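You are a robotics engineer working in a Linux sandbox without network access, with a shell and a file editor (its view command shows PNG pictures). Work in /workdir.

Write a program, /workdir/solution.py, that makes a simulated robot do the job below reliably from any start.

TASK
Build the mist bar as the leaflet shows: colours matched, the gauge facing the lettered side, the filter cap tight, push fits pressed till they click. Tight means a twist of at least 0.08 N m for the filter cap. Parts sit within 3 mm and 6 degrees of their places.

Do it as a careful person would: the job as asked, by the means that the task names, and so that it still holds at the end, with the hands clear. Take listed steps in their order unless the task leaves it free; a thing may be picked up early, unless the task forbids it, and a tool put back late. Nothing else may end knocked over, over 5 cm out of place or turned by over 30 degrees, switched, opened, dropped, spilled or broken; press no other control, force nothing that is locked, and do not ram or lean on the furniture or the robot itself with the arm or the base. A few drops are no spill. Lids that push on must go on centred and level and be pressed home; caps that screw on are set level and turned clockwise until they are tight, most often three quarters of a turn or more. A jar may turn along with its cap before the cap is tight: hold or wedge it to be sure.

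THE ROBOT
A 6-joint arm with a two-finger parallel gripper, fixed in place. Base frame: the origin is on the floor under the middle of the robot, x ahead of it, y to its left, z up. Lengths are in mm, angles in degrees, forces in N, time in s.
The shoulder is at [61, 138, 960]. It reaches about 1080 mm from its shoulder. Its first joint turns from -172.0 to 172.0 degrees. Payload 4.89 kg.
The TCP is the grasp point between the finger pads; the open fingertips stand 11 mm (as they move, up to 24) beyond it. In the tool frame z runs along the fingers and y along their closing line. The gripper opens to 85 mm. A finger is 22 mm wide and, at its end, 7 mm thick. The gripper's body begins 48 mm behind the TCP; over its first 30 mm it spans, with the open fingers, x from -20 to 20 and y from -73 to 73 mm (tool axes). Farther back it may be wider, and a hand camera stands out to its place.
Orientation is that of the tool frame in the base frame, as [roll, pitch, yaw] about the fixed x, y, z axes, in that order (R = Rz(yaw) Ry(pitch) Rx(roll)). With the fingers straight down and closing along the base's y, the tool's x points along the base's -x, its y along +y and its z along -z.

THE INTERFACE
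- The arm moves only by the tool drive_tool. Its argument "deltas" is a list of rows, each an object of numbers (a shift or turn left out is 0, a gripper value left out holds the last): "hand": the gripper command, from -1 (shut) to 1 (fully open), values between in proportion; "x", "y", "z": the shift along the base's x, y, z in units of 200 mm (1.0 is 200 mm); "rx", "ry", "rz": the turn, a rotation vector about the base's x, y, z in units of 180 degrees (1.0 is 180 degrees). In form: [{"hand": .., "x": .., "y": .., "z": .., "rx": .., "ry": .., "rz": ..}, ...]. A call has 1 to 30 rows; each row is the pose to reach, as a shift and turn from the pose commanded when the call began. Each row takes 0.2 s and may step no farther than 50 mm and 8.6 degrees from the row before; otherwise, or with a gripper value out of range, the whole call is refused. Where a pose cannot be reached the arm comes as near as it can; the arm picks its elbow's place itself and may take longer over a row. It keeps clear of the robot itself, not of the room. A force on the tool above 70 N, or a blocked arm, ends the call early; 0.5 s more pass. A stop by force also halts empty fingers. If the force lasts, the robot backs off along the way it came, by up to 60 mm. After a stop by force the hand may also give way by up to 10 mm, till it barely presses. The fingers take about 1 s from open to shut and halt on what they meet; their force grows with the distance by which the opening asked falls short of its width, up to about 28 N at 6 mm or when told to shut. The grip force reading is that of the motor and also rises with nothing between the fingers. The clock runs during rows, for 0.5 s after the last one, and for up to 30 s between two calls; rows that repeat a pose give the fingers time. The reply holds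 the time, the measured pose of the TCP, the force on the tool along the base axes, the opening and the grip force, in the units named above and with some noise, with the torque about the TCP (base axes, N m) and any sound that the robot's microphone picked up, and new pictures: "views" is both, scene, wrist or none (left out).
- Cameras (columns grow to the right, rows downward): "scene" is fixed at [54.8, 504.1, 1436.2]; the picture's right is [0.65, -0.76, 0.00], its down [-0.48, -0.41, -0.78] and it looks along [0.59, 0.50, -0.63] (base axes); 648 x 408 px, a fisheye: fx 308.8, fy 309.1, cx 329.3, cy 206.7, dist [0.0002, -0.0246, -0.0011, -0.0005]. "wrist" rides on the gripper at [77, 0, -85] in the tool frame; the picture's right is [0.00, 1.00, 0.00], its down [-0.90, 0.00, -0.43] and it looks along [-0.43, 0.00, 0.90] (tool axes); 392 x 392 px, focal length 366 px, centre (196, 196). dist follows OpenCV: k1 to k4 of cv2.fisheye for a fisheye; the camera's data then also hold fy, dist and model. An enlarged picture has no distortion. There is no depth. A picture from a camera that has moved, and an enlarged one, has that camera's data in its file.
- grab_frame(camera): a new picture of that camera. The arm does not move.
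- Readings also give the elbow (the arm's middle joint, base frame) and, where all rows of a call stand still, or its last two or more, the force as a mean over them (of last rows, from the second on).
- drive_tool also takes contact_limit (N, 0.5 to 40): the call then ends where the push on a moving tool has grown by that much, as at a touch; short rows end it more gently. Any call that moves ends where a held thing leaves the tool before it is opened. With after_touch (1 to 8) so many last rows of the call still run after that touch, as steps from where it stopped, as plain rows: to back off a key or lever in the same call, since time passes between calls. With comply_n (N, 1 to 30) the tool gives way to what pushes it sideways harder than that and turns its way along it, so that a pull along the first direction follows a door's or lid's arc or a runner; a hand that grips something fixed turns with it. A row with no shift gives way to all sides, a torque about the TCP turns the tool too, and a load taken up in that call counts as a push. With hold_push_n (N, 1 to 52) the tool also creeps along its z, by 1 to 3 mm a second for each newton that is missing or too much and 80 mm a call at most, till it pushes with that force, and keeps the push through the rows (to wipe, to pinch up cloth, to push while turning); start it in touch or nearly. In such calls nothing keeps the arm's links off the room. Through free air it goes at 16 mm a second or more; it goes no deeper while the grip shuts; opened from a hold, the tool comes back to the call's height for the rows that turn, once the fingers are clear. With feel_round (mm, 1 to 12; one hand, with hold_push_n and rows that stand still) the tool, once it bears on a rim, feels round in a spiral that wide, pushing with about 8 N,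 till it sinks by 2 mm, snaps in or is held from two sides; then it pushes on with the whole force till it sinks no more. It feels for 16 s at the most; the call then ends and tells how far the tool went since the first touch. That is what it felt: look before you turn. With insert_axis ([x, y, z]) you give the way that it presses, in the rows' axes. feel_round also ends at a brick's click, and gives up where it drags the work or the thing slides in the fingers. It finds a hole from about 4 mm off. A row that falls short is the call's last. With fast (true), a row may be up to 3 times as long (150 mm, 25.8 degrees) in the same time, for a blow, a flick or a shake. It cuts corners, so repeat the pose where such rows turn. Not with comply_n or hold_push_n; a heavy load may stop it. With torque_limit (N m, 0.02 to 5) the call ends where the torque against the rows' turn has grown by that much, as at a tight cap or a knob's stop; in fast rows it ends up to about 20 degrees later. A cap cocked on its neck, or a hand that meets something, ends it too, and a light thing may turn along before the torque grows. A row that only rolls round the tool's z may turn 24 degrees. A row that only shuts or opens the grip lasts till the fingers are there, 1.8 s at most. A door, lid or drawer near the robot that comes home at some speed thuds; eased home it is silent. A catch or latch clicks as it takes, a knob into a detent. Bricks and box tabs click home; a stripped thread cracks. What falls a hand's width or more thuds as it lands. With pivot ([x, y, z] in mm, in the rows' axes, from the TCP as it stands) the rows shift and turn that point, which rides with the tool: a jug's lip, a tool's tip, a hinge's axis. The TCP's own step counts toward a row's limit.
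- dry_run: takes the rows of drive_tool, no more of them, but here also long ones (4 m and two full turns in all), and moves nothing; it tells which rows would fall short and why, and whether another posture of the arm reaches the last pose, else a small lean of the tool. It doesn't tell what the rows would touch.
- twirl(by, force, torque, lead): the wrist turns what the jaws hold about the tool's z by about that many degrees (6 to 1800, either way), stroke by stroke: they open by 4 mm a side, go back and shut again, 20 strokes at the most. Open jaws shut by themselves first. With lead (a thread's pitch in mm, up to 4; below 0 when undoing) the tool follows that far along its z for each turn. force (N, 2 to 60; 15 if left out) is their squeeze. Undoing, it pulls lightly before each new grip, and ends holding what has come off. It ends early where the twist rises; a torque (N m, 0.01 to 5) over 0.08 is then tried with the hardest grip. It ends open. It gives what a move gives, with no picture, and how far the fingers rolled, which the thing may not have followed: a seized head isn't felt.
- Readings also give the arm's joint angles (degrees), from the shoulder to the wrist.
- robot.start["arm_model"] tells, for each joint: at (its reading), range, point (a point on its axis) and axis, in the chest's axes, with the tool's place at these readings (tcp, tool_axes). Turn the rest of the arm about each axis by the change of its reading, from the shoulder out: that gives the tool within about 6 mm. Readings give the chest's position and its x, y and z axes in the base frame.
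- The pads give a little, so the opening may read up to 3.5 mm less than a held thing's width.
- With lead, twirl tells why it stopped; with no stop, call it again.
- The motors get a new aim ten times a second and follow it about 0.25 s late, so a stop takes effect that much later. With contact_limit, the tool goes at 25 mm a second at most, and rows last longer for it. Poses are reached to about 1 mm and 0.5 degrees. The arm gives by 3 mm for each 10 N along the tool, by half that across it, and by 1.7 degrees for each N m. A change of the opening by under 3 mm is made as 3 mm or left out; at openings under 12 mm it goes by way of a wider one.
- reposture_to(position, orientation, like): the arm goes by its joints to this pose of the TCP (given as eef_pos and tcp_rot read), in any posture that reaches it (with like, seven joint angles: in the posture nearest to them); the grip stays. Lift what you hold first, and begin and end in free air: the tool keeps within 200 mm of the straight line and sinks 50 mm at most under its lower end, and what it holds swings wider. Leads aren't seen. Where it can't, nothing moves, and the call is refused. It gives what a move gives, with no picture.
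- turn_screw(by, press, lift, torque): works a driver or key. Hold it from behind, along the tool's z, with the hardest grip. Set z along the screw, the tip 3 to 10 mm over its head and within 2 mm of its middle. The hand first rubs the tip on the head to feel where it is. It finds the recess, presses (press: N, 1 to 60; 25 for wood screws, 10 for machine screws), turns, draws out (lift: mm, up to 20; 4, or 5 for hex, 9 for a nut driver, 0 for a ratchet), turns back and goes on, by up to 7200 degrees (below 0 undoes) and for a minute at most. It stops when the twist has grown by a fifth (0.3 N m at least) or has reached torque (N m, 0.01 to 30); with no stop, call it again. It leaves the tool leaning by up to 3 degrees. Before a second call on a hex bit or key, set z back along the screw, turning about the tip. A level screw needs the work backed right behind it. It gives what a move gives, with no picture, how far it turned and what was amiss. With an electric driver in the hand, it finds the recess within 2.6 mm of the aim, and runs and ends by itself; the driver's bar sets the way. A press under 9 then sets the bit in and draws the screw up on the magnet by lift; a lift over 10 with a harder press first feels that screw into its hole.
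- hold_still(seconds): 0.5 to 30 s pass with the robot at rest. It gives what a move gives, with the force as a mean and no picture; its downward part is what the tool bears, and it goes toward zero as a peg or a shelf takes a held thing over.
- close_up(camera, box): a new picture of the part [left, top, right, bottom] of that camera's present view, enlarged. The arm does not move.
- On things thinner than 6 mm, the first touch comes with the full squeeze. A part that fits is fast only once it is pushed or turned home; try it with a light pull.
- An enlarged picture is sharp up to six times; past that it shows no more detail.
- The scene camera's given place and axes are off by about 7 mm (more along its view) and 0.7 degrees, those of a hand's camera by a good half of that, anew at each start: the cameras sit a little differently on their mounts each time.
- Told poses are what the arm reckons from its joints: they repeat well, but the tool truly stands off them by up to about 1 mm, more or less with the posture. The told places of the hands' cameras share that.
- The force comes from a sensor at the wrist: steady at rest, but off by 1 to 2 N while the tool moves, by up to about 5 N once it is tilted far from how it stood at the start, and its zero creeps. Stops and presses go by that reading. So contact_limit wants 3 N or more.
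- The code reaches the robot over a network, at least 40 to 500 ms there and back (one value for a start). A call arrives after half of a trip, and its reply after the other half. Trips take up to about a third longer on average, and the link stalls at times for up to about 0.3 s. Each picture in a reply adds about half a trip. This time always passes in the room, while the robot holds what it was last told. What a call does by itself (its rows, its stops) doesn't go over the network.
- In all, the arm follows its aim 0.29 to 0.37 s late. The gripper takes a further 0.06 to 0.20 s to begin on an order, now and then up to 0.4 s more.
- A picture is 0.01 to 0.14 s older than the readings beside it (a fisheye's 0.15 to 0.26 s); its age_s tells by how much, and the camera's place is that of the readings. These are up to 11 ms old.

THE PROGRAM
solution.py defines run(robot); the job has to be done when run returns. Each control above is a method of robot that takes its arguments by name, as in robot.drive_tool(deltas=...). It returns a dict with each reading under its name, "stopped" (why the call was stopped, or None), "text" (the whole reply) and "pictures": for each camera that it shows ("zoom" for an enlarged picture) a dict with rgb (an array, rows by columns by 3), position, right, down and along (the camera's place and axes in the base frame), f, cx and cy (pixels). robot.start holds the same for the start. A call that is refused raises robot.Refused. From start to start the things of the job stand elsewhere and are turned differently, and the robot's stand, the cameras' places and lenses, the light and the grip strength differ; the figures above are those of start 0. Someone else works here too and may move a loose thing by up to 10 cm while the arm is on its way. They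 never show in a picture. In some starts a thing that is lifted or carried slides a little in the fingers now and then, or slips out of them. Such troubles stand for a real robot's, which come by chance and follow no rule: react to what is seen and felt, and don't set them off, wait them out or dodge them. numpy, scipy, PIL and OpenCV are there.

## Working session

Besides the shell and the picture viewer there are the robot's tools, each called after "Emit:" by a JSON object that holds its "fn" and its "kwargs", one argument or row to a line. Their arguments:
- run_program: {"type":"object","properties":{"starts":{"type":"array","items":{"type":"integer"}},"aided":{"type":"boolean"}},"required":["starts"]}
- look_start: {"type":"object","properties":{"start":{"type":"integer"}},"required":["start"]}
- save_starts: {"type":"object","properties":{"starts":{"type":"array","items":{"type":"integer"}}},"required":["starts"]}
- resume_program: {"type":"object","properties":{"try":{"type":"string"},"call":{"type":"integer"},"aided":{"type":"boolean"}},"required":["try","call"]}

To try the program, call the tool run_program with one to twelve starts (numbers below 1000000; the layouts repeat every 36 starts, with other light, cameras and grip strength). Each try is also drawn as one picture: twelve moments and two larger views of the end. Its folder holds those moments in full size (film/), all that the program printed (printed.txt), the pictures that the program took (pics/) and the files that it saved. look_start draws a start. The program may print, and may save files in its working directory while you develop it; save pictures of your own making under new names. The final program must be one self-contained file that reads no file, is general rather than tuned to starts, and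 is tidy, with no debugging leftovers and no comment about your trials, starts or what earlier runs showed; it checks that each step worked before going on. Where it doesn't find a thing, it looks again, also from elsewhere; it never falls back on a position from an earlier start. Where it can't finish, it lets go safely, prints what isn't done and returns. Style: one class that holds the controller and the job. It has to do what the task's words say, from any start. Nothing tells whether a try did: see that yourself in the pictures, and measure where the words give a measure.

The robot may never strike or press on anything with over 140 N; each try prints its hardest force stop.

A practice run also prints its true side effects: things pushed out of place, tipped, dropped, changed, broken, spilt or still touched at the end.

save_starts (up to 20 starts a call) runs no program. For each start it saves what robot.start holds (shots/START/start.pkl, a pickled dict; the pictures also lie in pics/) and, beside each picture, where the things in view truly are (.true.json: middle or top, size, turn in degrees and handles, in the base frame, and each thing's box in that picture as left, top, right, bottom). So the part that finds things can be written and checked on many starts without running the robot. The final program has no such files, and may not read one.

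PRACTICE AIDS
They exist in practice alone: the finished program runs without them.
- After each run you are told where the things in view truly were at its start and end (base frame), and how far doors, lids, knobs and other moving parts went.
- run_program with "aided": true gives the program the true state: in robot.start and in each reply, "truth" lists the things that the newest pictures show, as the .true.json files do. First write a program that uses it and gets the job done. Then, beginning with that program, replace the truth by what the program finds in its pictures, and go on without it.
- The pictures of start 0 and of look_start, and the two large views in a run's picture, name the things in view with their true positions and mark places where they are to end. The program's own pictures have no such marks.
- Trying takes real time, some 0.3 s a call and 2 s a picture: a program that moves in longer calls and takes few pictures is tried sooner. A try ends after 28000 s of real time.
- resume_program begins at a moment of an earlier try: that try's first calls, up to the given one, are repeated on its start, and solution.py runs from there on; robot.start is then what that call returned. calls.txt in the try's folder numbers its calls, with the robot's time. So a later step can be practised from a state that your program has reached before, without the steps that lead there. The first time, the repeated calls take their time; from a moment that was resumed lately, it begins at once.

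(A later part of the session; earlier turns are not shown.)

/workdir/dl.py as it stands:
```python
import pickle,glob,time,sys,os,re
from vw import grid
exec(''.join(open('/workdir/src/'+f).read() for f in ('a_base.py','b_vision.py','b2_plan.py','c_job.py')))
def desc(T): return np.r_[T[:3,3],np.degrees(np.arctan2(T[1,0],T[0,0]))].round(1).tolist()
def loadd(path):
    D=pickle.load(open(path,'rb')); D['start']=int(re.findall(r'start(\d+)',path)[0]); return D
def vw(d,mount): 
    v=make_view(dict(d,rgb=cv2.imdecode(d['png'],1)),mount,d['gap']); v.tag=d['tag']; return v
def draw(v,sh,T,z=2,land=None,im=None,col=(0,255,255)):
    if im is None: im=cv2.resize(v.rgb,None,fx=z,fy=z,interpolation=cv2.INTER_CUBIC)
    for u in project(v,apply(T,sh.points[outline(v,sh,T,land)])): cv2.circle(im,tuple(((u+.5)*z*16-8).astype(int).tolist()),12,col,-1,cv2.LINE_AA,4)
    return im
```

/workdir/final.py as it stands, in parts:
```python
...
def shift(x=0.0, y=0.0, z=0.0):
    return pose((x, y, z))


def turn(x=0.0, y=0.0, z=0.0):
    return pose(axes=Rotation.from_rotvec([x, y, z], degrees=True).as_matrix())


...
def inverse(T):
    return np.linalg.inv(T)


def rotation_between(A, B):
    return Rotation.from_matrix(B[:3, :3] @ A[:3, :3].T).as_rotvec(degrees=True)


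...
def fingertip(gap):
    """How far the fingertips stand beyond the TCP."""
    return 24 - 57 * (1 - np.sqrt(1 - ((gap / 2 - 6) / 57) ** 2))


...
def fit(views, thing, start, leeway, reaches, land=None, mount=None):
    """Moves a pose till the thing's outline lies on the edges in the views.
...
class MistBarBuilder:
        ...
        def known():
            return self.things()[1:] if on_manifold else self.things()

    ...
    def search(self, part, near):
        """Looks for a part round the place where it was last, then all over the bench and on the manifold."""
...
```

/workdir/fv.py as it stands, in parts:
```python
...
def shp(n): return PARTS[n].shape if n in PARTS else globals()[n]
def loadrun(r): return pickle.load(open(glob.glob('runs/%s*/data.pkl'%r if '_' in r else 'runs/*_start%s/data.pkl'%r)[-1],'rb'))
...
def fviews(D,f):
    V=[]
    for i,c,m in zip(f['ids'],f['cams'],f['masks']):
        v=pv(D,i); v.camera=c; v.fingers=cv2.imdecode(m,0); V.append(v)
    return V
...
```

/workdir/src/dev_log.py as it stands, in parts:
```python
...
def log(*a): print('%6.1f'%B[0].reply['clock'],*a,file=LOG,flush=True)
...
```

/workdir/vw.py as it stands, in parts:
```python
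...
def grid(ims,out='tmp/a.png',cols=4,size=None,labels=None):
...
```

```bash
cd /workdir && cat src/b2_plan.py; cat src/dev_log.py; cat mk.sh
```

```text
# ---------------------------------------------------------------- choosing grasps

def raised(T, height):
    return shift(z=height) @ T


def in_batches(function, poses):
    return np.concatenate([function(poses[k:k + 100]) for k in range(0, len(poses), 100)] + [np.zeros(0)])


def lookalikes(part, T):
    """The poses in which the part looks as it does at T; a round part's begin with its y level."""
    first = np.degrees(np.arctan2(T[2, 1], T[2, 0])) if part.step < 45 else 0
    flips = [np.eye(4)] + [end_over_end(part.shape)] * part.reversible
    return np.array([T @ turn(z=first + spin) @ flip for spin in range(0, 360, part.step) for flip in flips])


def pinches(part, T):
    """Grasps from above in any direction: good enough to take the part out of a tight or a far place."""
    thing, heading, grasps = part.shape, np.degrees(np.arctan2(T[1, 2], T[0, 2])), []
    for along, yaw, lean in product((-0.35, 0, 0.35), range(0, 360, 15), (-40, -20, 0, 20, 40)):
        anchor = apply(T, thing.centre + along * thing.radius * UP)
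        frame = inverse(T) @ shift(*anchor) @ turn(z=heading + yaw) @ turn(y=lean) @ DOWN
        points = apply(inverse(frame), thing.skin[::3])
        for side, depth in product((-8, -5, 0, 5, 8), (3, 5.5)):
            inside = np.minimum(PAD_HALF_WIDTH - abs(points[:, 0] - side), depth - points[:, 2])
            under, inside = points[inside > 0], inside[inside > 0]
            if len(under) < 20:
                continue
            low, high = under[:, 1].min(), under[:, 1].max()
            touches = [under[:, 1] < low + 0.4, under[:, 1] > high - 0.4]
            hold = min(inside[touch].max() for touch in touches)
            a, b = (under[touch].mean(0) for touch in touches)
            askew, width = length((a - b)[::2]) / (high - low), round(high - low)
            if hold > 2.4 and askew < 0.45 and 14 < width < FULL_GAP - 7:
                grasps.append(Record(pose=frame @ shift(side, (low + high) / 2, depth - fingertip(width)), width=width,
                                     cost=2 + 6 / hold + 6 * askew, rough=True))
    return grasps


def hand_cost(tools, width, without, within):
    """What it costs to open and shut the hand at these poses (inf where it can't), and how wide to open it.

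    The terrain is given without the part and with it.
    """
    q = np.nan_to_num(arm(tools)[0])
    tilt, skew = angle(tools[:, :3, 2], -UP), abs(angle(tools[:, :3, 1], UP) - 90)
    cost = (tilt / 45) ** 2 + skew / 12 + (q[:, 5] / 150) ** 4 + np.maximum(25 - q[:, 2], 0) / 15
    free = np.flatnonzero((tilt < 72) & (skew < 33) & reachable(tools) & reachable(raised(tools, 55)))
    free = free[arm_headroom(without, tools[free]) > 0]
    shut = hand_points(width)
    for points in (shut[::41], shut[::7], shut):
        free = free[in_batches(lambda T: headroom(without, 'near', T, points), tools[free]) > 1]
    best, opening = np.full(len(tools), np.inf), np.zeros(len(tools))
    for slack, surcharge in ((16, 0), (9, 1.0)):
        gap = min(width + slack, FULL_GAP)
        hand = hand_points(gap)
        room = in_batches(lambda T: headroom(within, 'near', T, hand), tools[free])
        index, room = free[room > 1], room[room > 1]
        margin = in_batches(lambda T: headroom(without, 'wide', T, hand), tools[index])
        total = cost[index] + surcharge + np.maximum(4 - room, 0) / 3 + np.clip(1 - margin, 0, 2.5)
        better = total < best[index]
        best[index[better]], opening[index[better]] = total[better], gap
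        free = free[best[free] > cost[free] + 1.0]
    return best, opening


def holds(part, grasps, T, board, things):
    """For each grasp, the best way to use it on the part at T: its cost, the part's pose and the opening."""
    without, within = terrain(board, things), terrain(board, things + [(part.shape, T)])
    poses, widths = lookalikes(part, T), np.array([grasp.width for grasp in grasps])
    tools = poses @ np.array([grasp.pose for grasp in grasps])[:, None]
    cost, opening = np.zeros((2,) + tools.shape[:2])
    for width in set(widths):
        group = widths == width
        results = hand_cost(tools[group].reshape(-1, 4, 4), width, without, within)
        cost[group], opening[group] = (result.reshape(-1, len(poses)) for result in results)
    best = cost.argmin(1)
    return Record(cost=cost.min(1), poses=poses[best], openings=opening[np.arange(len(best)), best])


def free_spots(land, near):
    """Two open places on the board, within easy reach and not far from a point."""
    grid = plane_grid(land.board, *BOARD_HALF, 4)
    clear = np.pad(land.wide[cells(land.board, grid)] < land.board[2, 3] + 1, 1)
    room = 4 * cv2.distanceTransform(clear.astype(np.uint8), cv2.DIST_L2, 3)[1:-1, 1:-1]
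    merit = np.minimum(room, 65) - abs(length(grid - SHOULDER) - 680) / 12 - length(grid - near) / 40
    merit[room < 38] -= 100
    first = grid.reshape(-1, 3)[merit.argmax()]
    merit[length(grid - first) < 150] = -np.inf
    return [first, grid.reshape(-1, 3)[merit.argmax()]]


def resting_poses(part, spot):
    """The ways in which the part can be laid down at the spot."""
    lying = [turn(z=azimuth(spot) + bearing) @ turn(x=side) for bearing in range(0, 360, 45)
             for side in ((90, -90) if part.step == 360 else (90,))]
    poses = [T @ shift(*-part.shape.centre) for T in lying + [np.eye(4)] * part.stands]
    return [shift(*spot - apply(T, part.shape.points)[:, 2].min() * UP) @ T for T in poses]


def next_hop(costs, grasp_costs):
    """From the first stop, the next stop and the grasp on the cheapest way to the last one, and that way's cost."""
    hops = costs[:, None] + costs + grasp_costs
    fares = hops.min(2) + 4
    rest = np.append(fares[:-1, -1], 0)
    for _ in range(2):
        rest = np.minimum(rest, (fares + rest).min(1))
    stop = 1 + (fares[0] + rest)[1:].argmin()
    return stop, hops[0, stop].argmin(), fares[0, stop] + rest[stop]


def plan_move(part, T, seat, board, things, sockets, jitter):
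    """The next move of a part on its way from T to its seat: a grasp, and where to put the part with it.

    On the way it may be laid on the board; the gauge may also stand loose in its port or in an empty socket.
    """
    def upright(places, first=0):
        return [place @ turn(z=spin) for place in places for spin in range(first, 360, 30) if part.shape is GAUGE]

    def cheapest(grasps, halts):
        stops = [T, *halts, goal]
        options = [holds(part, grasps, stop, board, things) for stop in stops]
        grasp_costs = np.array([grasp.cost for grasp in grasps]) + jitter(len(grasps))
        costs = np.array([option.cost for option in options])
        seated = [length((stop - seat)[:2, 3]) < 3 for stop in stops]
        costs[np.ix_(seated, [grasp.rough for grasp in grasps])] = np.inf
        stop, k, cost = next_hop(costs, grasp_costs)
        start, end = (Record(pose=o.poses[k], opening=o.openings[k]) for o in (options[0], options[stop]))
        return Record(grasp=grasps[k], start=start, end=end, cost=cost, final=stop == len(stops) - 1,
                      on_manifold=seated[stop], useful=np.isfinite(costs).any(0))

    goal, in_port = raised(seat, part.short), upright([raised(seat, 1)], 30)
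    plan = cheapest(part.grasps, [])
    if plan.cost > 13 and in_port:
        plan = cheapest(part.grasps, in_port)
    if plan.cost > 13:
        rough = pinches(part, T)
        costs = holds(part, rough, T, board, things).cost + [grasp.cost for grasp in rough]
        grasps = list(compress(part.grasps, plan.useful)) + [rough[k] for k in np.argsort(costs)[:120]]
        near, other = (resting_poses(part, spot) + in_port for spot in free_spots(terrain(board, things), T[:3, 3]))
        for halts, enough in ((near, 13 if plan.final else 20), (other, 20), (near + upright(sockets), 40)):
            if plan.cost > enough:
                plan = min(plan, cheapest(grasps, halts), key=lambda option: option.cost)
    return plan if np.isfinite(plan.cost) else None


import pickle, time, traceback, sys
LOG=open('log.txt','w'); FITS=[]; B=[None]; PICS=[]; HELD=[]
def log(*a): print('%6.1f'%B[0].reply['clock'],*a,file=LOG,flush=True)
def r1(v,n=1): return np.round(np.asarray(v,float),n).tolist()
def desc(T): return r1(np.r_[T[:3,3],np.degrees(np.arctan2(T[1,0],T[0,0])),angle(T[:3,2],UP)])
def shapename(s):
    return next((n for n,p in PARTS.items() if p.shape is s),None) or next(n for n,v in globals().items() if v is s)
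_mv=make_view
def make_view(picture,mount,gap):
    v=_mv(picture,mount,gap); d={k:x for k,x in picture.items() if k!='rgb'}; d['png']=cv2.imencode('.png',np.asarray(picture['rgb']))[1]; d['gap']=gap; d['tag']=B[0].reply['clock']; d['mount']=mount
    v.id=len(PICS); PICS.append(d); return v
_fit=fit
def fit(views,thing,start,leeway,reaches,land=None,mount=None):
    f=_fit(views,thing,start,leeway,reaches,land,mount); fr=sys._getframe(1); who=fr.f_code.co_name
    while who.startswith('<'): fr=fr.f_back; who=fr.f_code.co_name
    if who=='look_at_seat': who='seen_at_seat'
    if who=='measure_held': HELD.append((f,start))
    if who not in ('recognise','search_top') and not (who=='measure_held' and len(HELD)>1):
        FITS.append(dict(who=who,ids=[v.id for v in views],cams=[v.camera.copy() for v in views],masks=[cv2.imencode('.png',v.fingers)[1] for v in views],thing=shapename(thing),start=start,pose=f.pose,q=f.quality,leeway=leeway,reaches=reaches,clock=B[0].reply['clock'],things=[(shapename(s),T) for s,T in B[0].things()] if land is not None else None,board=B[0].board))
        log('  fit#%d'%(len(FITS)-1),who,shapename(thing),'q%.2f'%f.quality,'shown %d'%f.shown,'d',r1(apply(f.pose,thing.centre)-apply(start,thing.centre)),'rot',r1(rotation_between(start,f.pose)))
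    return f
_rec=recognise
def recognise(views,part,point,bench,land,things):
    f=_rec(views,part,point,bench,land,things)
    log('  rec',part.name,'q%.2f c%.2f m%d'%(f.quality,f.cover,f.merit),r1(apply(f.pose,part.shape.centre)),'tilt %d'%angle(f.pose[:3,2],UP),'pics',[v.id for v in views]); return f
class Spy:
    def __init__(s,r): s.r=r; s.start=r.start; s.Refused=r.Refused; s.n=0
    def __getattr__(s,n):
        def call(**k):
            s.n+=1; reply=getattr(s.r,n)(**k); t=reply['text']
            odd=[l for l in t.splitlines() if l.startswith(('heard','stopped')) or 'out of reach' in l or 'felt' in l or 'rolled' in l]
            if odd or 'feel_round' in k: log('    call',s.n,n,'|'.join(odd)[:300] if 'feel_round' not in k else t[-400:].replace('\n','|'),'F',r1(reply['contact_force']),'gap',reply['finger_gap'])
            return reply
        return call
def wrap(name,show=lambda s,a,r:r):
    f=getattr(MistBarBuilder,name)
    def g(s,*a,**k):
        r=f(s,*a,**k)
        try: log('[%d]'%s.robot.n,name,*[x.name for x in a if hasattr(x,'name')],show(s,a,r))
        except Exception as e: log(name,'logerr',e)
        return r
    setattr(MistBarBuilder,name,g)
def showplan(s,a,p):
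    if p is None: return None
    tl=[angle((e.pose@p.grasp.pose)[:3,2],-UP) for e in (p.start,p.end)]
    return 'tilt %d>%d w%.0f cost%.1f/%.1f open %d,%d %s'%(*tl,p.grasp.width,p.grasp.cost,p.cost,p.start.opening,p.end.opening,'final' if p.final else 'port' if p.on_manifold else 'halt %s'%desc(p.end.pose))
STATES={}
def snap(s,a,r):
    STATES[s.robot.n]={k:(dict(v) if isinstance(v,dict) else list(v) if isinstance(v,list) else v) for k,v in vars(s).items() if k in('opening','mount','board','bench','manifold','loose','mounted','sockets')}
    dump(); return r
def dump(): pickle.dump(dict(pics=PICS,fits=FITS,states=STATES),open('data.pkl','wb'))
for n in ('search_top','find_bench','search','pick','tighten','confirm','straighten','find_manifold','insert','fit_in','lay_down'): wrap(n)
wrap('add',snap); wrap('get_bearings',lambda s,a,r:(snap(s,a,r),[p.name for p in s.missing()]))
wrap('calibrate',lambda s,a,r:(r,desc(s.manifold),r1(s.mount[:3,3]),r1(rotation_between(np.eye(4),s.mount),2)))
wrap('plan',showplan); wrap('lower',lambda s,a,r:(r1(r),'F',r1(s.force()),'gap',s.reply['finger_gap']))
wrap('nudge',lambda s,a,r:('z',r1(s.reply['eef_pos']),'F',r1(s.force())))
wrap('ease_in',lambda s,a,r:r1(r)); wrap('carry',lambda s,a,r:(r[0],'left at',r1(apply(inverse(s.manifold),r[1]))))
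wrap('look_at_seat',lambda s,a,r:None if r is None else 'lean %.1f'%angle(r[:3,2],UP)); wrap('has_room'); wrap('set_aside',lambda s,a,r:r1(s.reply['eef_pos'])+r1(s.reply['tcp_rot'])); wrap('secure',snap)
def showheld(s,a,r):
    K=HELD[0][1]; T=s.held.pose; q=[round(f.quality,2) for f,_ in HELD]; FITS[-1]['pose']=T; k=[i for i,(f,_) in enumerate(HELD) if f.pose is T]; HELD.clear()
    return r,'#%d'%(len(FITS)-1),'q0 %.2f'%q[0],'best',k,[q[i] for i in k] or max(q),'tip',r1((T-K)[:3,3]),'rot',r1(rotation_between(K,T))
wrap('measure_held',showheld); wrap('carry',snap)
def run(robot):
    b=B[0]=MistBarBuilder(Spy(robot)); t0=time.process_time()
    try:
        if RESUME:
            b.robot.start=dict(robot.start,pictures={'wrist':dict(f=RESUME[2],cx=196,cy=196,rgb=np.zeros((392,392,3)))})
            vars(b).update(pickle.load(open(RESUME[0],'rb'))['states'][RESUME[1]]); b.robot.n=RESUME[1]
            b.get_bearings=lambda:True; _add=b.add; b.add=lambda p: p.name in b.mounted or _add(p)
        b.build()
        if not RESUME:
            out=[]
            for n in [n for n in b.mounted if 'nozzle' in n]:
                b.mounted.remove(n); T=b.look_at_seat(PARTS[n]); b.mounted.append(n); out.append(None if T is None else r1(angle(T[:3,2],UP)))
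            print('final leans',out)
    except Exception: traceback.print_exc(); log(traceback.format_exc())
    log('end cpu %.0f'%(time.process_time()-t0)); dump()
RESUME=None
cd /workdir; cat src/a_base.py src/b_vision.py src/b2_plan.py src/c_job.py > final.py; cat final.py src/dev_log.py > solution.py; [ -n "$1" ] && echo "RESUME=$1" >> solution.py; python -m py_compile solution.py; wc -l final.py
```

```bash
cd /workdir && grep -n "measure_held" runs/033_start3059/log.txt | grep -v "fit#" | cut -c1-200 | head -20; echo; grep -n "measure_held" runs/032_start3059/log.txt | grep -v "fit#" | cut -c1-200 | head -30; cat fv.py | head -40; ls t*.py | tr '\n' ' '
```

```text
7: 676.0 [224] measure_held (np.True_, '#1', 'q0 0.42', 'best', [9], [np.float64(0.46)], 'tip', [-0.1, 1.0, 0.2], 'rot', [-1.8, -2.2, -0.0])
21: 692.1 [237] measure_held (np.True_, '#3', 'q0 0.46', 'best', [0], [np.float64(0.46)], 'tip', [0.3, 0.1, 0.1], 'rot', [-0.3, 0.2, -0.0])
35: 708.0 [250] measure_held (np.True_, '#5', 'q0 0.43', 'best', [9], [np.float64(0.45)], 'tip', [-0.6, 0.1, 0.4], 'rot', [-0.0, -0.2, -0.0])
62: 790.9 [283] measure_held (np.True_, '#8', 'q0 0.74', 'best', [4], [np.float64(0.84)], 'tip', [4.9, 0.7, 6.1], 'rot', [0.3, 8.3, 0.2])
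66: 794.8 [287] measure_held (np.True_, '#10', 'q0 0.86', 'best', [0], [np.float64(0.86)], 'tip', [0.3, 0.0, 0.3], 'rot', [0.1, 0.3, 0.1])
83: 830.2 [303] measure_held (np.True_, '#12', 'q0 0.76', 'best', [0], [np.float64(0.76)], 'tip', [-1.3, 1.4, -1.0], 'rot', [-1.0, 0.1, -0.6])
121: 930.7 [342] measure_held (np.True_, '#19', 'q0 0.78', 'best', [1], [np.float64(0.81)], 'tip', [-0.8, 0.4, 0.9], 'rot', [0.0, 0.1, 0.0])
156: 993.4 [375] measure_held (np.True_, '#25', 'q0 0.83', 'best', [9], [np.float64(0.88)], 'tip', [-0.8, 0.5, 0.8], 'rot', [-0.1, -0.8, -0.2])
186:1050.4 [402] measure_held (np.True_, '#31', 'q0 0.71', 'best', [4], [np.float64(0.74)], 'tip', [-0.6, 0.5, 0.8], 'rot', [-0.4, -0.4, 0.7])
217:1114.3 [430] measure_held (np.True_, '#37', 'q0 0.88', 'best', [6], [np.float64(0.93)], 'tip', [-0.4, 0.8, 0.7], 'rot', [-0.0, -0.2, -0.1])
230:1142.5 [444] measure_held (np.True_, '#39', 'q0 0.74', 'best', [2], [np.float64(0.75)], 'tip', [0.2, 0.7, 0.2], 'rot', [0.0, 0.7, 0.0])
261:1215.7 [474] measure_held (np.True_, '#45', 'q0 0.82', 'best', [8], [np.float64(0.92)], 'tip', [-0.3, -0.3, 1.2], 'rot', [-0.5, 0.3, 0.1])
275:1249.0 [490] measure_held (np.True_, '#48', 'q0 0.79', 'best', [5], [np.float64(0.82)], 'tip', [0.0, -1.0, -0.2], 'rot', [0.2, 0.2, -0.2])

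35: 312.3 [99] measure_held (np.True_, '#4', 'q0 0.69', 'best', [6], [np.float64(0.74)], 'tip', [0.7, 0.3, 0.2], 'rot', [-0.0, 0.9, -0.0])
55: 352.2 [117] measure_held (np.True_, '#10', 'q0 0.64', 'best', [5], [np.float64(0.66)], 'tip', [0.4, -0.5, 0.1], 'rot', [0.0, 0.9, -0.0])
85: 529.2 [152] measure_held (np.True_, '#17', 'q0 0.88', 'best', [2], [np.float64(0.89)], 'tip', [0.3, 1.0, 0.3], 'rot', [0.7, 0.3, -0.5])
121: 593.2 [184] measure_held (np.True_, '#23', 'q0 0.81', 'best', [2], [np.float64(0.83)], 'tip', [-0.4, -0.1, 0.5], 'rot', [-0.3, -0.8, 0.1])
134: 620.3 [197] measure_held (np.True_, '#25', 'q0 0.73', 'best', [2], [np.float64(0.78)], 'tip', [-1.0, 0.0, 0.6], 'rot', [0.2, -1.0, -0.2])
165: 674.9 [223] measure_held (np.False_, '#31', 'q0 0.27', 'best', [], np.float64(0.42), 'tip', [0.0, 0.0, 0.0], 'rot', [0.0, 0.0, 0.0])
182: 734.2 [244] measure_held (np.True_, '#33', 'q0 0.77', 'best', [2], [np.float64(0.8)], 'tip', [-0.2, 0.0, 0.9], 'rot', [0.2, 0.1, -0.1])
215: 792.0 [272] measure_held (np.False_, '#39', 'q0 0.07', 'best', [], np.float64(0.26), 'tip', [0.0, 0.0, 0.0], 'rot', [0.0, 0.0, 0.0])
259:1130.2 [367] measure_held (np.True_, '#51', 'q0 0.81', 'best', [1], [np.float64(0.87)], 'tip', [-0.6, 0.3, 1.1], 'rot', [0.2, -0.3, 0.2])
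295:1217.5 [403] measure_held (np.True_, '#58', 'q0 0.73', 'best', [6], [np.float64(0.77)], 'tip', [1.1, 0.1, 0.0], 'rot', [-0.3, 1.3, 0.6])
326:1273.0 [430] measure_held (np.True_, '#64', 'q0 0.85', 'best', [2], [np.float64(0.86)], 'tip', [0.4, 0.4, 0.3], 'rot', [-0.3, -0.5, -0.5])
360:1384.4 [466] measure_held (np.True_, '#71', 'q0 0.91', 'best', [8], [np.float64(0.92)], 'tip', [-0.1, 0.3, 0.3], 'rot', [-0.2, -0.1, 0.1])
373:1417.5 [479] measure_held (np.True_, '#73', 'q0 0.87', 'best', [0], [np.float64(0.87)], 'tip', [-0.4, -0.3, 0.4], 'rot', [0.0, -0.1, -0.2])
395:1460.1 [501] measure_held (np.True_, '#76', 'q0 0.61', 'best', [3], [np.float64(0.66)], 'tip', [0.3, 0.1, -0.5], 'rot', [0.5, 1.0, 0.8])
# fv.py RUN:fit,fit ... : draw logged fits
exec(open('/workdir/dl.py').read())
def shp(n): return PARTS[n].shape if n in PARTS else globals()[n]
def loadrun(r): return pickle.load(open(glob.glob('runs/%s*/data.pkl'%r if '_' in r else 'runs/*_start%s/data.pkl'%r)[-1],'rb'))
def pv(D,i): d=D['pics'][i]; return vw(d,d['mount'])
def fviews(D,f):
    V=[]
    for i,c,m in zip(f['ids'],f['cams'],f['masks']):
        v=pv(D,i); v.camera=c; v.fingers=cv2.imdecode(m,0); V.append(v)
    return V
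def fland(f): return None if f['things'] is None else terrain(f['board'],[(shp(n),T) for n,T in f['things']])
if __name__=='__main__':
    ims=[];lab=[]
    for a in sys.argv[2:]:
        r,ks=a.split(':'); D=loadrun(r)
        for k in ks.split(','):
            if k[0]=='p': ims.append(cv2.resize(pv(D,int(k[1:])).rgb,None,fx=2,fy=2)); lab.append(r[-3:]+' '+k); continue
            f=D['fits'][int(k)]
            for v in fviews(D,f): ims.append(draw(v,shp(f['thing']),f['pose'],2,fland(f))); lab.append('%s #%s %s q%.2f'%(r[-3:],k,f['who'],f['q']))
    size=int(sys.argv[1]); grid(ims,cols=min(len(ims),1800//size),size=size,labels=lab)
t1.py t10.py t11.py t12.py t13.py t14.py t15.py t16.py t17.py t18.py t19.py t2.py t20.py t21.py t22.py t23.py t24.py t25.py t26.py t27.py t28.py t29.py t3.py t30.py t31.py t32.py t33.py t34.py t35.py t36.py t37.py t38.py t39.py t4.py t40.py t41.py t42.py t5.py t6.py t7.py t8.py t9.py 
```

```bash
cd /workdir && for r in 025 028 030 032 034; do grep -h "measure_held" runs/${r}_start*/log.txt | grep -v "fit#" ; done | python -c "
import sys,re
import numpy as np
qs=[]
for l in sys.stdin:
    m=re.search(r'best \[(\d*)\] \[?([\d.]+)',l)
    if m: qs.append(float(m.group(2)))
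qs=np.array(qs); print(len(qs), np.percentile(qs,[0,0.5,1,2,5,10,50]), np.sort(qs)[:30])
"; grep -H "measure_held" runs/0{25,28,30,32,34}_start*/log.txt | grep -v "fit#" | grep -E "\] \[?0\.([0-4][0-9]?|5[0-7]?)\]? tip" | cut -c1-220
```

```text
Traceback (most recent call last):
  File "<string>", line 8, in <module>
    qs=np.array(qs); print(len(qs), np.percentile(qs,[0,0.5,1,2,5,10,50]), np.sort(qs)[:30])
                                    ~~~~~~~~~~~~~^^^^^^^^^^^^^^^^^^^^^^^^
IndexError: index -1 is out of bounds for axis 0 with size 0
```

```bash
cd /workdir && grep -H "measure_held" runs/0{21,25,28,30,32,33,34}_start*/log.txt | grep -v "fit#" | python -c "
import sys,re
import numpy as np
qs=[]
for l in sys.stdin:
    m=re.search(r\"'best', \[(\d*)\], \[?np.float64\(([\d.]+)\",l)
    if m: qs.append((float(m.group(2)),l.strip()[5:200]))
q=np.array([a for a,b in qs]); print(len(q), np.percentile(q,[0,0.5,1,2,5,10,50]))
for a,b in sorted(qs)[:40]: print(a,b.replace('np.float64','').replace('measure_held','').replace('/log.txt',''))
" | cut -c1-200
```

```text
765 [0.26   0.4282 0.4792 0.61   0.66   0.69   0.82  ]
0.26 032_start3059: 792.0 [272]  (np.False_, '#39', 'q0 0.07', 'best', [], (0.26), 'tip', [0.0, 0.0, 0.0], 'rot', [0.0, 0.0, 0.0])
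0.33 030_start3047: 967.2 [321]  (np.False_, '#53', 'q0 0.24', 'best', [], (0.33), 'tip', [0.0, 0.0, 0.0], 'rot', [0.0, 0.0, 0.0])
0.34 030_start3042: 663.1 [213]  (np.False_, '#26', 'q0 0.28', 'best', [], (0.34), 'tip', [0.0, 0.0, 0.0], 'rot', [0.0, 0.0, 0.0])
0.42 032_start3059: 674.9 [223]  (np.False_, '#31', 'q0 0.27', 'best', [], (0.42), 'tip', [0.0, 0.0, 0.0], 'rot', [0.0, 0.0, 0.0])
0.43 034_start3067: 810.3 [271]  (np.False_, '#30', 'q0 0.28', 'best', [], (0.43), 'tip', [0.0, 0.0, 0.0], 'rot', [0.0, 0.0, 0.0])
0.45 033_start3059: 708.0 [250]  (np.True_, '#5', 'q0 0.43', 'best', [9], [(0.45)], 'tip', [-0.6, 0.1, 0.4], 'rot', [-0.0, -0.2, -0.0])
0.46 033_start3059: 676.0 [224]  (np.True_, '#1', 'q0 0.42', 'best', [9], [(0.46)], 'tip', [-0.1, 1.0, 0.2], 'rot', [-1.8, -2.2, -0.0])
0.46 033_start3059: 692.1 [237]  (np.True_, '#3', 'q0 0.46', 'best', [0], [(0.46)], 'tip', [0.3, 0.1, 0.1], 'rot', [-0.3, 0.2, -0.0])
0.49 030_start3048: 539.9 [146]  (np.True_, '#16', 'q0 0.47', 'best', [3], [(0.49)], 'tip', [0.3, 0.3, -0.3], 'rot', [-0.5, -0.1, 1.8])
0.49 034_start3071: 746.6 [259]  (np.True_, '#37', 'q0 0.49', 'best', [0], [(0.49)], 'tip', [-0.2, 0.6, -0.0], 'rot', [0.4, 0.0, 0.1])
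0.5 025_start3054: 997.3 [377]  (np.True_, '#62', 'q0 0.40', 'best', [8], [(0.5)], 'tip', [2.6, -0.5, -0.9], 'rot', [-0.6, 3.0, -0.3])
0.51 034_start3070: 556.2 [160]  (np.True_, '#17', 'q0 0.42', 'best', [2], [(0.51)], 'tip', [-0.7, -0.4, -0.4], 'rot', [-0.1, -3.8, -2.9])
0.56 028_start3030: 700.9 [242]  (np.True_, '#36', 'q0 0.56', 'best', [0], [(0.56)], 'tip', [0.4, -0.3, 0.1], 'rot', [-0.0, 0.3, 0.0])
0.59 032_start3085: 709.6 [221]  (np.True_, '#34', 'q0 0.58', 'best', [2], [(0.59)], 'tip', [0.3, 0.0, -0.4], 'rot', [-0.1, 0.2, 0.0])
0.6 030_start3049: 343.5 [114]  (np.True_, '#10', 'q0 0.60', 'best', [0], [(0.6)], 'tip', [0.4, -0.5, 0.4], 'rot', [-1.5, 0.7, -0.4])
0.61 021_start251: 325.0 [118]  (np.True_, '#11', 'q0 0.60', 'best', [3], [(0.61)], 'tip', [0.1, 1.1, -0.6], 'rot', [-0.2, 0.8, -0.0])
0.61 032_start3085: 375.6 [116]  (np.True_, '#10', 'q0 0.58', 'best', [8], [(0.61)], 'tip', [0.6, -0.7, 0.8], 'rot', [-0.7, 1.3, -0.4])
0.62 030_start3048: 389.4 [120]  (np.True_, '#10', 'q0 0.55', 'best', [9], [(0.62)], 'tip', [-0.2, -0.6, 1.0], 'rot', [-0.5, 0.8, -0.5])
0.63 021_start252: 272.0 [96]  (np.True_, '#5', 'q0 0.63', 'best', [0], [(0.63)], 'tip', [0.1, 0.2, 0.1], 'rot', [-0.2, -0.1, -0.2])
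0.63 021_start258: 323.6 [116]  (np.True_, '#11', 'q0 0.60', 'best', [3], [(0.63)], 'tip', [-0.2, 0.2, 0.6], 'rot', [0.1, 0.7, -0.0])
0.63 025_start3027: 373.1 [127]  (np.True_, '#10', 'q0 0.60', 'best', [3], [(0.63)], 'tip', [0.5, 0.5, 0.3], 'rot', [-0.0, 1.1, -0.0])
0.63 025_start3034: 975.8 [383]  (np.True_, '#64', 'q0 0.59', 'best', [2], [(0.63)], 'tip', [-0.4, 0.2, -0.5], 'rot', [-0.6, 0.2, 0.8])
0.64 025_start3032: 761.2 [233]  (np.True_, '#34', 'q0 0.61', 'best', [9], [(0.64)], 'tip', [0.9, -0.6, -0.5], 'rot', [-0.2, -0.1, -0.0])
0.64 028_start3040: 656.9 [235]  (np.True_, '#36', 'q0 0.64', 'best', [9], [(0.64)], 'tip', [0.1, -0.3, 0.1], 'rot', [-0.1, 0.1, -0.0])
0.64 032_start3062: 733.9 [243]  (np.True_, '#36', 'q0 0.64', 'best', [0], [(0.64)], 'tip', [0.3, -1.0, 0.1], 'rot', [0.1, 0.2, 0.1])
0.64 034_start3068: 381.1 [124]  (np.True_, '#10', 'q0 0.63', 'best', [3], [(0.64)], 'tip', [0.3, -0.7, -0.1], 'rot', [-0.0, 1.1, 0.0])
0.65 021_start249: 724.9 [236]  (np.True_, '#36', 'q0 0.65', 'best', [0], [(0.65)], 'tip', [0.3, 0.2, 0.2], 'rot', [-0.0, 0.1, -0.0])
0.65 021_start253: 324.7 [117]  (np.True_, '#11', 'q0 0.56', 'best', [4], [(0.65)], 'tip', [0.4, 1.0, 1.2], 'rot', [0.1, 1.6, 0.0])
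0.65 025_start3054: 968.8 [364]  (np.True_, '#60', 'q0 0.46', 'best', [2], [(0.65)], 'tip', [1.3, 0.2, 1.7], 'rot', [0.1, 2.6, 0.3])
0.65 028_start3031: 436.8 [147]  (np.True_, '#11', 'q0 0.64', 'best', [7], [(0.65)], 'tip', [0.0, 1.2, 0.3], 'rot', [-0.0, 0.4, 0.1])
0.65 028_start3035: 356.6 [116]  (np.True_, '#10', 'q0 0.60', 'best', [7], [(0.65)], 'tip', [-0.3, -0.1, 0.5], 'rot', [-0.3, 0.5, 0.0])
0.65 028_start3041: 703.5 [244]  (np.True_, '#38', 'q0 0.64', 'best', [9], [(0.65)], 'tip', [0.6, -0.6, 0.1], 'rot', [0.4, 0.0, 0.1])
0.65 032_start3055: 394.0 [110]  (np.True_, '#4', 'q0 0.59', 'best', [2], [(0.65)], 'tip', [0.3, 0.4, -0.4], 'rot', [-0.7, -0.3, -0.8])
0.65 032_start3062: 373.7 [118]  (np.True_, '#10', 'q0 0.64', 'best', [3], [(0.65)], 'tip', [0.2, 0.8, 0.0], 'rot', [-0.5, 0.8, 0.0])
0.65 034_start3060: 605.7 [186]  (np.True_, '#24', 'q0 0.61', 'best', [8], [(0.65)], 'tip', [-0.8, -0.3, 0.4], 'rot', [0.2, -0.1, 0.3])
0.65 034_start3068: 709.9 [234]  (np.True_, '#34', 'q0 0.65', 'best', [0], [(0.65)], 'tip', [0.0, 0.5, -0.1], 'rot', [0.1, 0.1, 0.0])
0.66 025_start3034: 701.3 [254]  (np.True_, '#37', 'q0 0.66', 'best', [0], [(0.66)], 'tip', [0.3, 0.2, 0.3], 'rot', [-0.1, 0.1, -0.0])
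0.66 028_start3025: 359.9 [117]  (np.True_, '#10', 'q0 0.56', 'best', [3], [(0.66)], 'tip', [-0.5, 0.4, 1.1], 'rot', [-0.9, 1.1, -0.2])
0.66 028_start3039: 345.0 [122]  (np.True_, '#10', 'q0 0.62', 'best', [3], [(0.66)], 'tip', [0.3, 0.5, -0.2], 'rot', [-0.0, 1.2, 0.0])
0.66 032_start3055: 441.7 [129]  (np.True_, '#10', 'q0 0.64', 'best', [1], [(0.66)], 'tip', [-0.1, 0.2, 0.4], 'rot', [-0.2, 0.6, -0.0])
```

```bash
cd /workdir && python fv.py 440 032_start3059:31,39 033_start3059:1 030_start3047:53 030_start3042:26 034_start3067:30 030_start3048:16 034_start3071:37 025_start3054:62 034_start3070:17 028_start3030:36 032_start3085:34 2>&1 | tail -3
```

```text
(no output)
```

View /workdir/tmp/a.png

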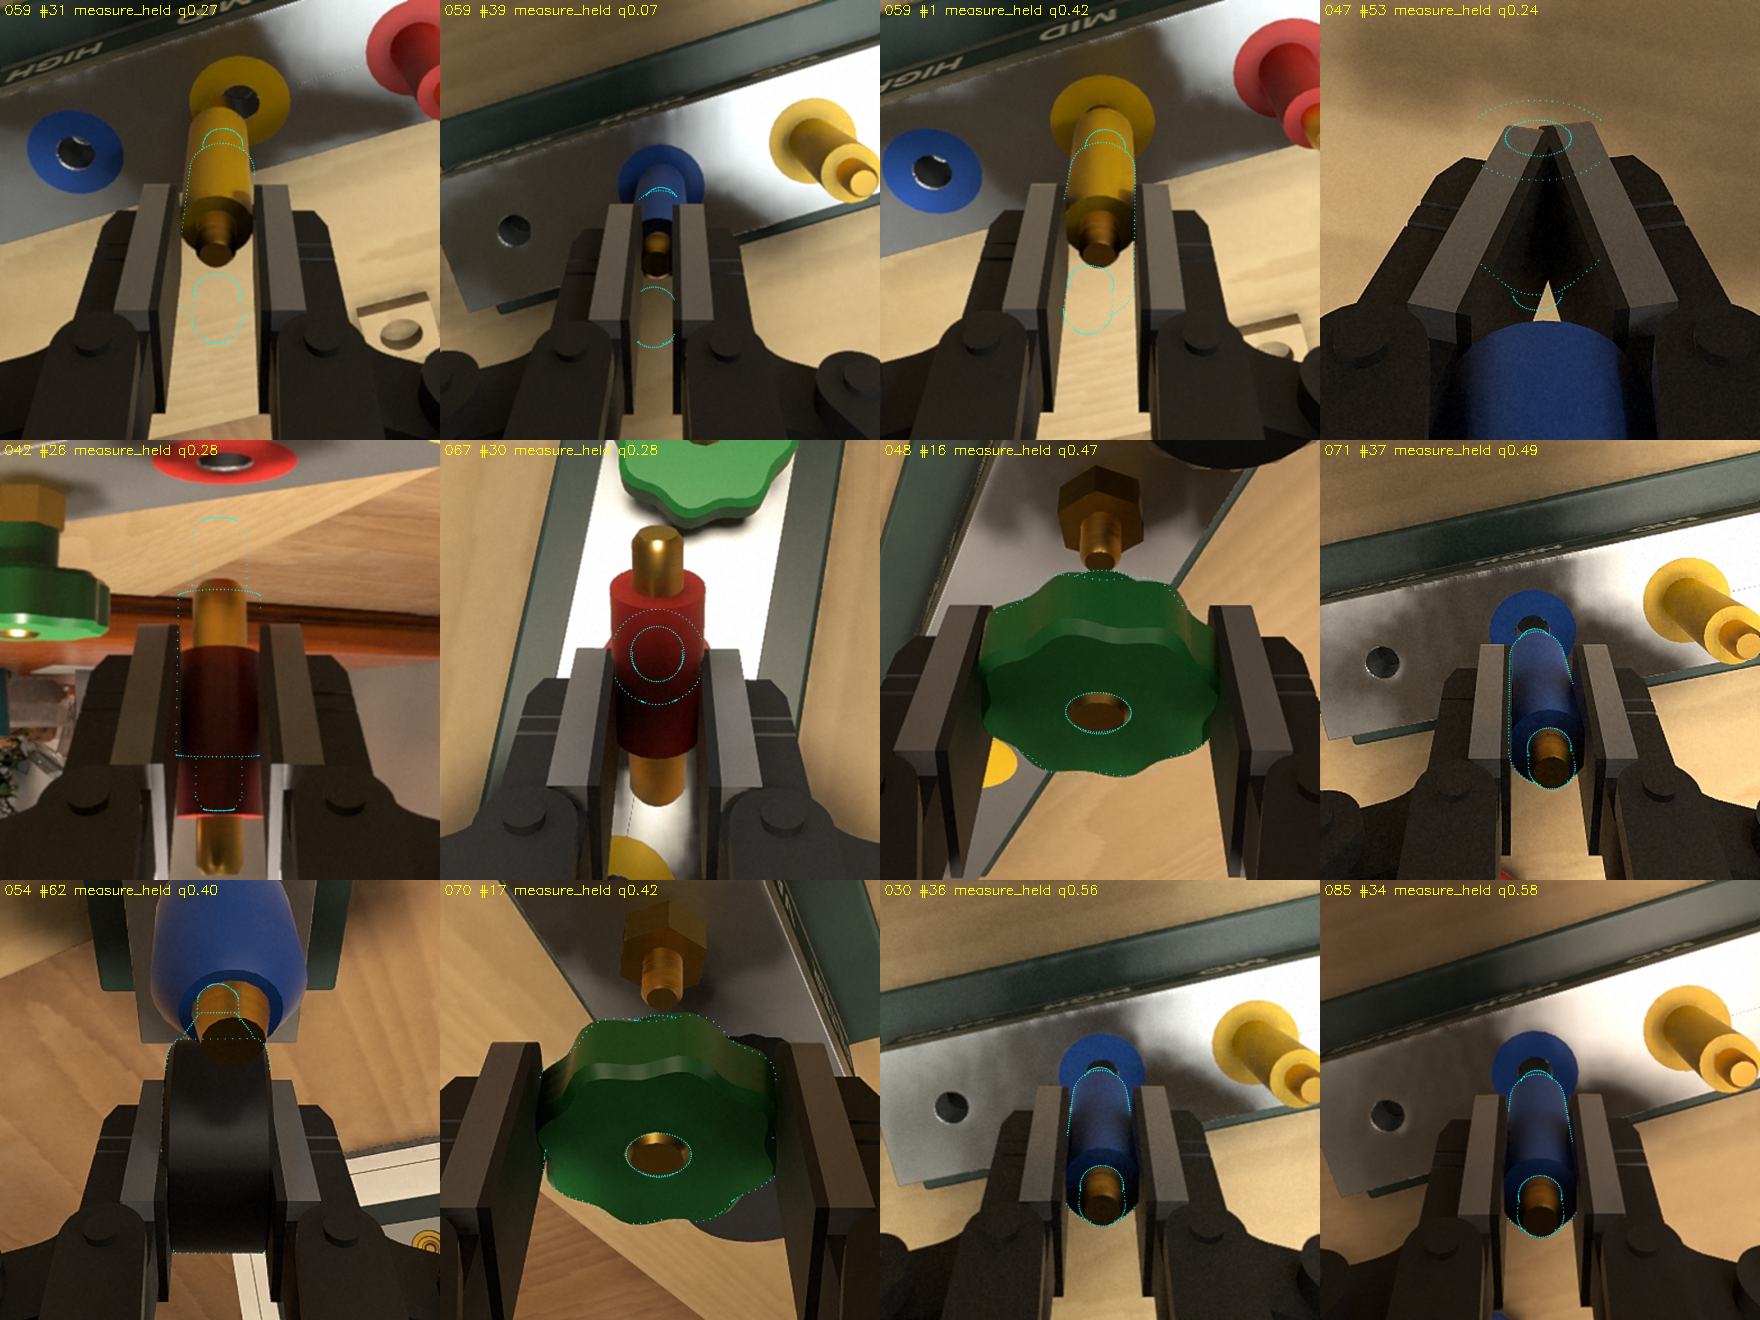

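```bash
cd /workdir && cat > t43.py <<'EOF'
exec(open('/workdir/fv.py').read().split("if __name__")[0])
import time
cases='032_start3059:31,39 033_start3059:1,3,5 030_start3047:53 030_start3042:26 034_start3067:30 030_start3048:16 034_start3071:37 025_start3054:62,60 034_start3070:17 028_start3030:36 032_start3085:34 030_start3049:10'.split()
ims=[];lab=[]
for a in cases:
    r,ks=a.split(':'); D=loadrun(r)
    for k in ks.split(','):
        f=D['fits'][int(k)]; v=fviews(D,f)[0]; thing=shp(f['thing']); known=f['start']
        gap=D['pics'][f['ids'][0]]['gap']
        pads=shift(z=fingertip(gap)-8); t=time.time()
        starts=[(s,al,pads@turn(y=s)@inverse(pads)@known@shift(z=al)) for s in range(-45,46,15) for al in range(-24,25,6)]
        fits=[(fit([v],thing,T,(2.5,0.5,2.5,1,6,1),(4,3,2,1.5,1,0.7,0.5)),s,al) for s,al,T in starts]
        fits.sort(key=lambda x:-x[0].quality)
        b=fits[0][0]
        print(r,k,f['thing'],'gap',gap,'q0 %.2f'%f['q'],[('%.2f'%x.quality,int(x.shown),s,al) for x,s,al in fits[:3]],np.round((b.pose-known)[:3,3],1),np.round(rotation_between(known,b.pose)),'%.1fs'%(time.time()-t))
        ims.append(draw(v,thing,b.pose,2,None)); lab.append('%s #%s q%.2f'%(r[-3:],k,b.quality))
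grid(ims,cols=4,size=400,labels=lab)
EOF
python t43.py 2>&1 | cut -c1-230
```

```text
032_start3059 31 yellow riser gap 14.9 q0 0.27 [('0.81', 164, 0, -24), ('0.81', 163, 0, -18), ('0.80', 163, 0, -12)] [ 0.3 -1.5 18.6] [ 1.  0. -0.] 2.3s
032_start3059 39 blue riser gap 7.9 q0 0.07 [('0.75', 83, 0, -24), ('0.53', 75, 0, -18), ('0.52', 87, -15, -12)] [-5.1 -0.1 24.1] [-0. -1. -0.] 1.8s
033_start3059 1 yellow riser gap 14.9 q0 0.42 [('0.73', 158, 0, -18), ('0.71', 161, 0, -24), ('0.67', 164, -30, -18)] [ 1.   0.3 16.6] [ 0. -1.  0.] 2.4s
033_start3059 3 yellow riser gap 14.9 q0 0.46 [('0.76', 146, 0, -12), ('0.75', 149, 0, -18), ('0.73', 170, -30, -24)] [ 0.  -0.2 15.3] [ 1. -1.  0.] 2.4s
033_start3059 5 yellow riser gap 14.9 q0 0.43 [('0.76', 148, 0, -18), ('0.76', 148, 0, -12), ('0.69', 164, -45, -24)] [ 0.1  0.4 16.5] [1. 0. 0.] 2.4s
030_start3047 53 red nozzle gap 17.2 q0 0.24 [('0.59', 24, -45, 18), ('0.49', 82, -30, 24), ('0.45', 123, -30, 0)] [-16.6   0.1  -7.6] [  0. -47.  -0.] 2.1s
030_start3042 26 red riser gap 14.8 q0 0.28 [('0.67', 143, 0, 6), ('0.67', 143, -15, 6), ('0.67', 143, -15, 12)] [-12.2   0.1  -1.7] [ 0. -9. -0.] 2.3s
034_start3067 30 red riser gap 14.8 q0 0.28 [('0.89', 129, -45, 12), ('0.89', 129, -45, 6), ('0.53', 132, -45, 18)] [ -7.4   0.4 -30.4] [ -0. -54.  -1.] 2.5s
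030_start3048 16 valve wheel gap 36.8 q0 0.47 [('0.52', 137, -30, 6), ('0.52', 137, -15, 6), ('0.51', 139, 0, 0)] [ 0.7  0.2 -1.1] [-0. -1.  2.] 3.7s
034_start3071 37 blue riser gap 14.9 q0 0.49 [('0.66', 102, -15, 18), ('0.63', 174, -15, -6), ('0.59', 107, -15, 12)] [  7.3  -0.5 -15.1] [-1. -6. -0.] 2.6s
025_start3054 62 gauge gap 18.1 q0 0.40 [('0.68', 67, -30, 0), ('0.67', 66, -30, 6), ('0.67', 66, -45, 0)] [-20.8  -0.   -0.1] [ -1. -29.  -1.] 2.8s
025_start3054 60 gauge gap 39.7 q0 0.46 [('0.65', 108, 0, 6), ('0.62', 114, 0, 0), ('0.62', 114, 0, -6)] [1.5 0.2 1.5] [0. 3. 0.] 3.2s
034_start3070 17 valve wheel gap 37.2 q0 0.42 [('0.51', 162, 0, 0), ('0.51', 162, -15, 0), ('0.51', 163, -15, -6)] [-0.7 -0.4 -0.5] [-0. -4. -3.] 3.9s
028_start3030 36 blue riser gap 14.8 q0 0.56 [('0.53', 125, -30, -6), ('0.51', 164, -15, -18), ('0.50', 166, 0, -24)] [-25.4   1.4 -10.2] [ -1. -30.  -1.] 2.6s
032_start3085 34 blue riser gap 14.8 q0 0.58 [('0.56', 126, -15, 6), ('0.49', 91, -15, 24), ('0.48', 133, 0, 0)] [ 1.3 -0.1 -2.2] [-0. -0.  0.] 2.5s
030_start3049 10 filter cap gap 35.7 q0 0.60 [('0.61', 204, 15, 0), ('0.61', 204, 15, -6), ('0.61', 204, 0, 6)] [ 0.7 -0.7  0.5] [-1.  1. -0.] 1.9s
```

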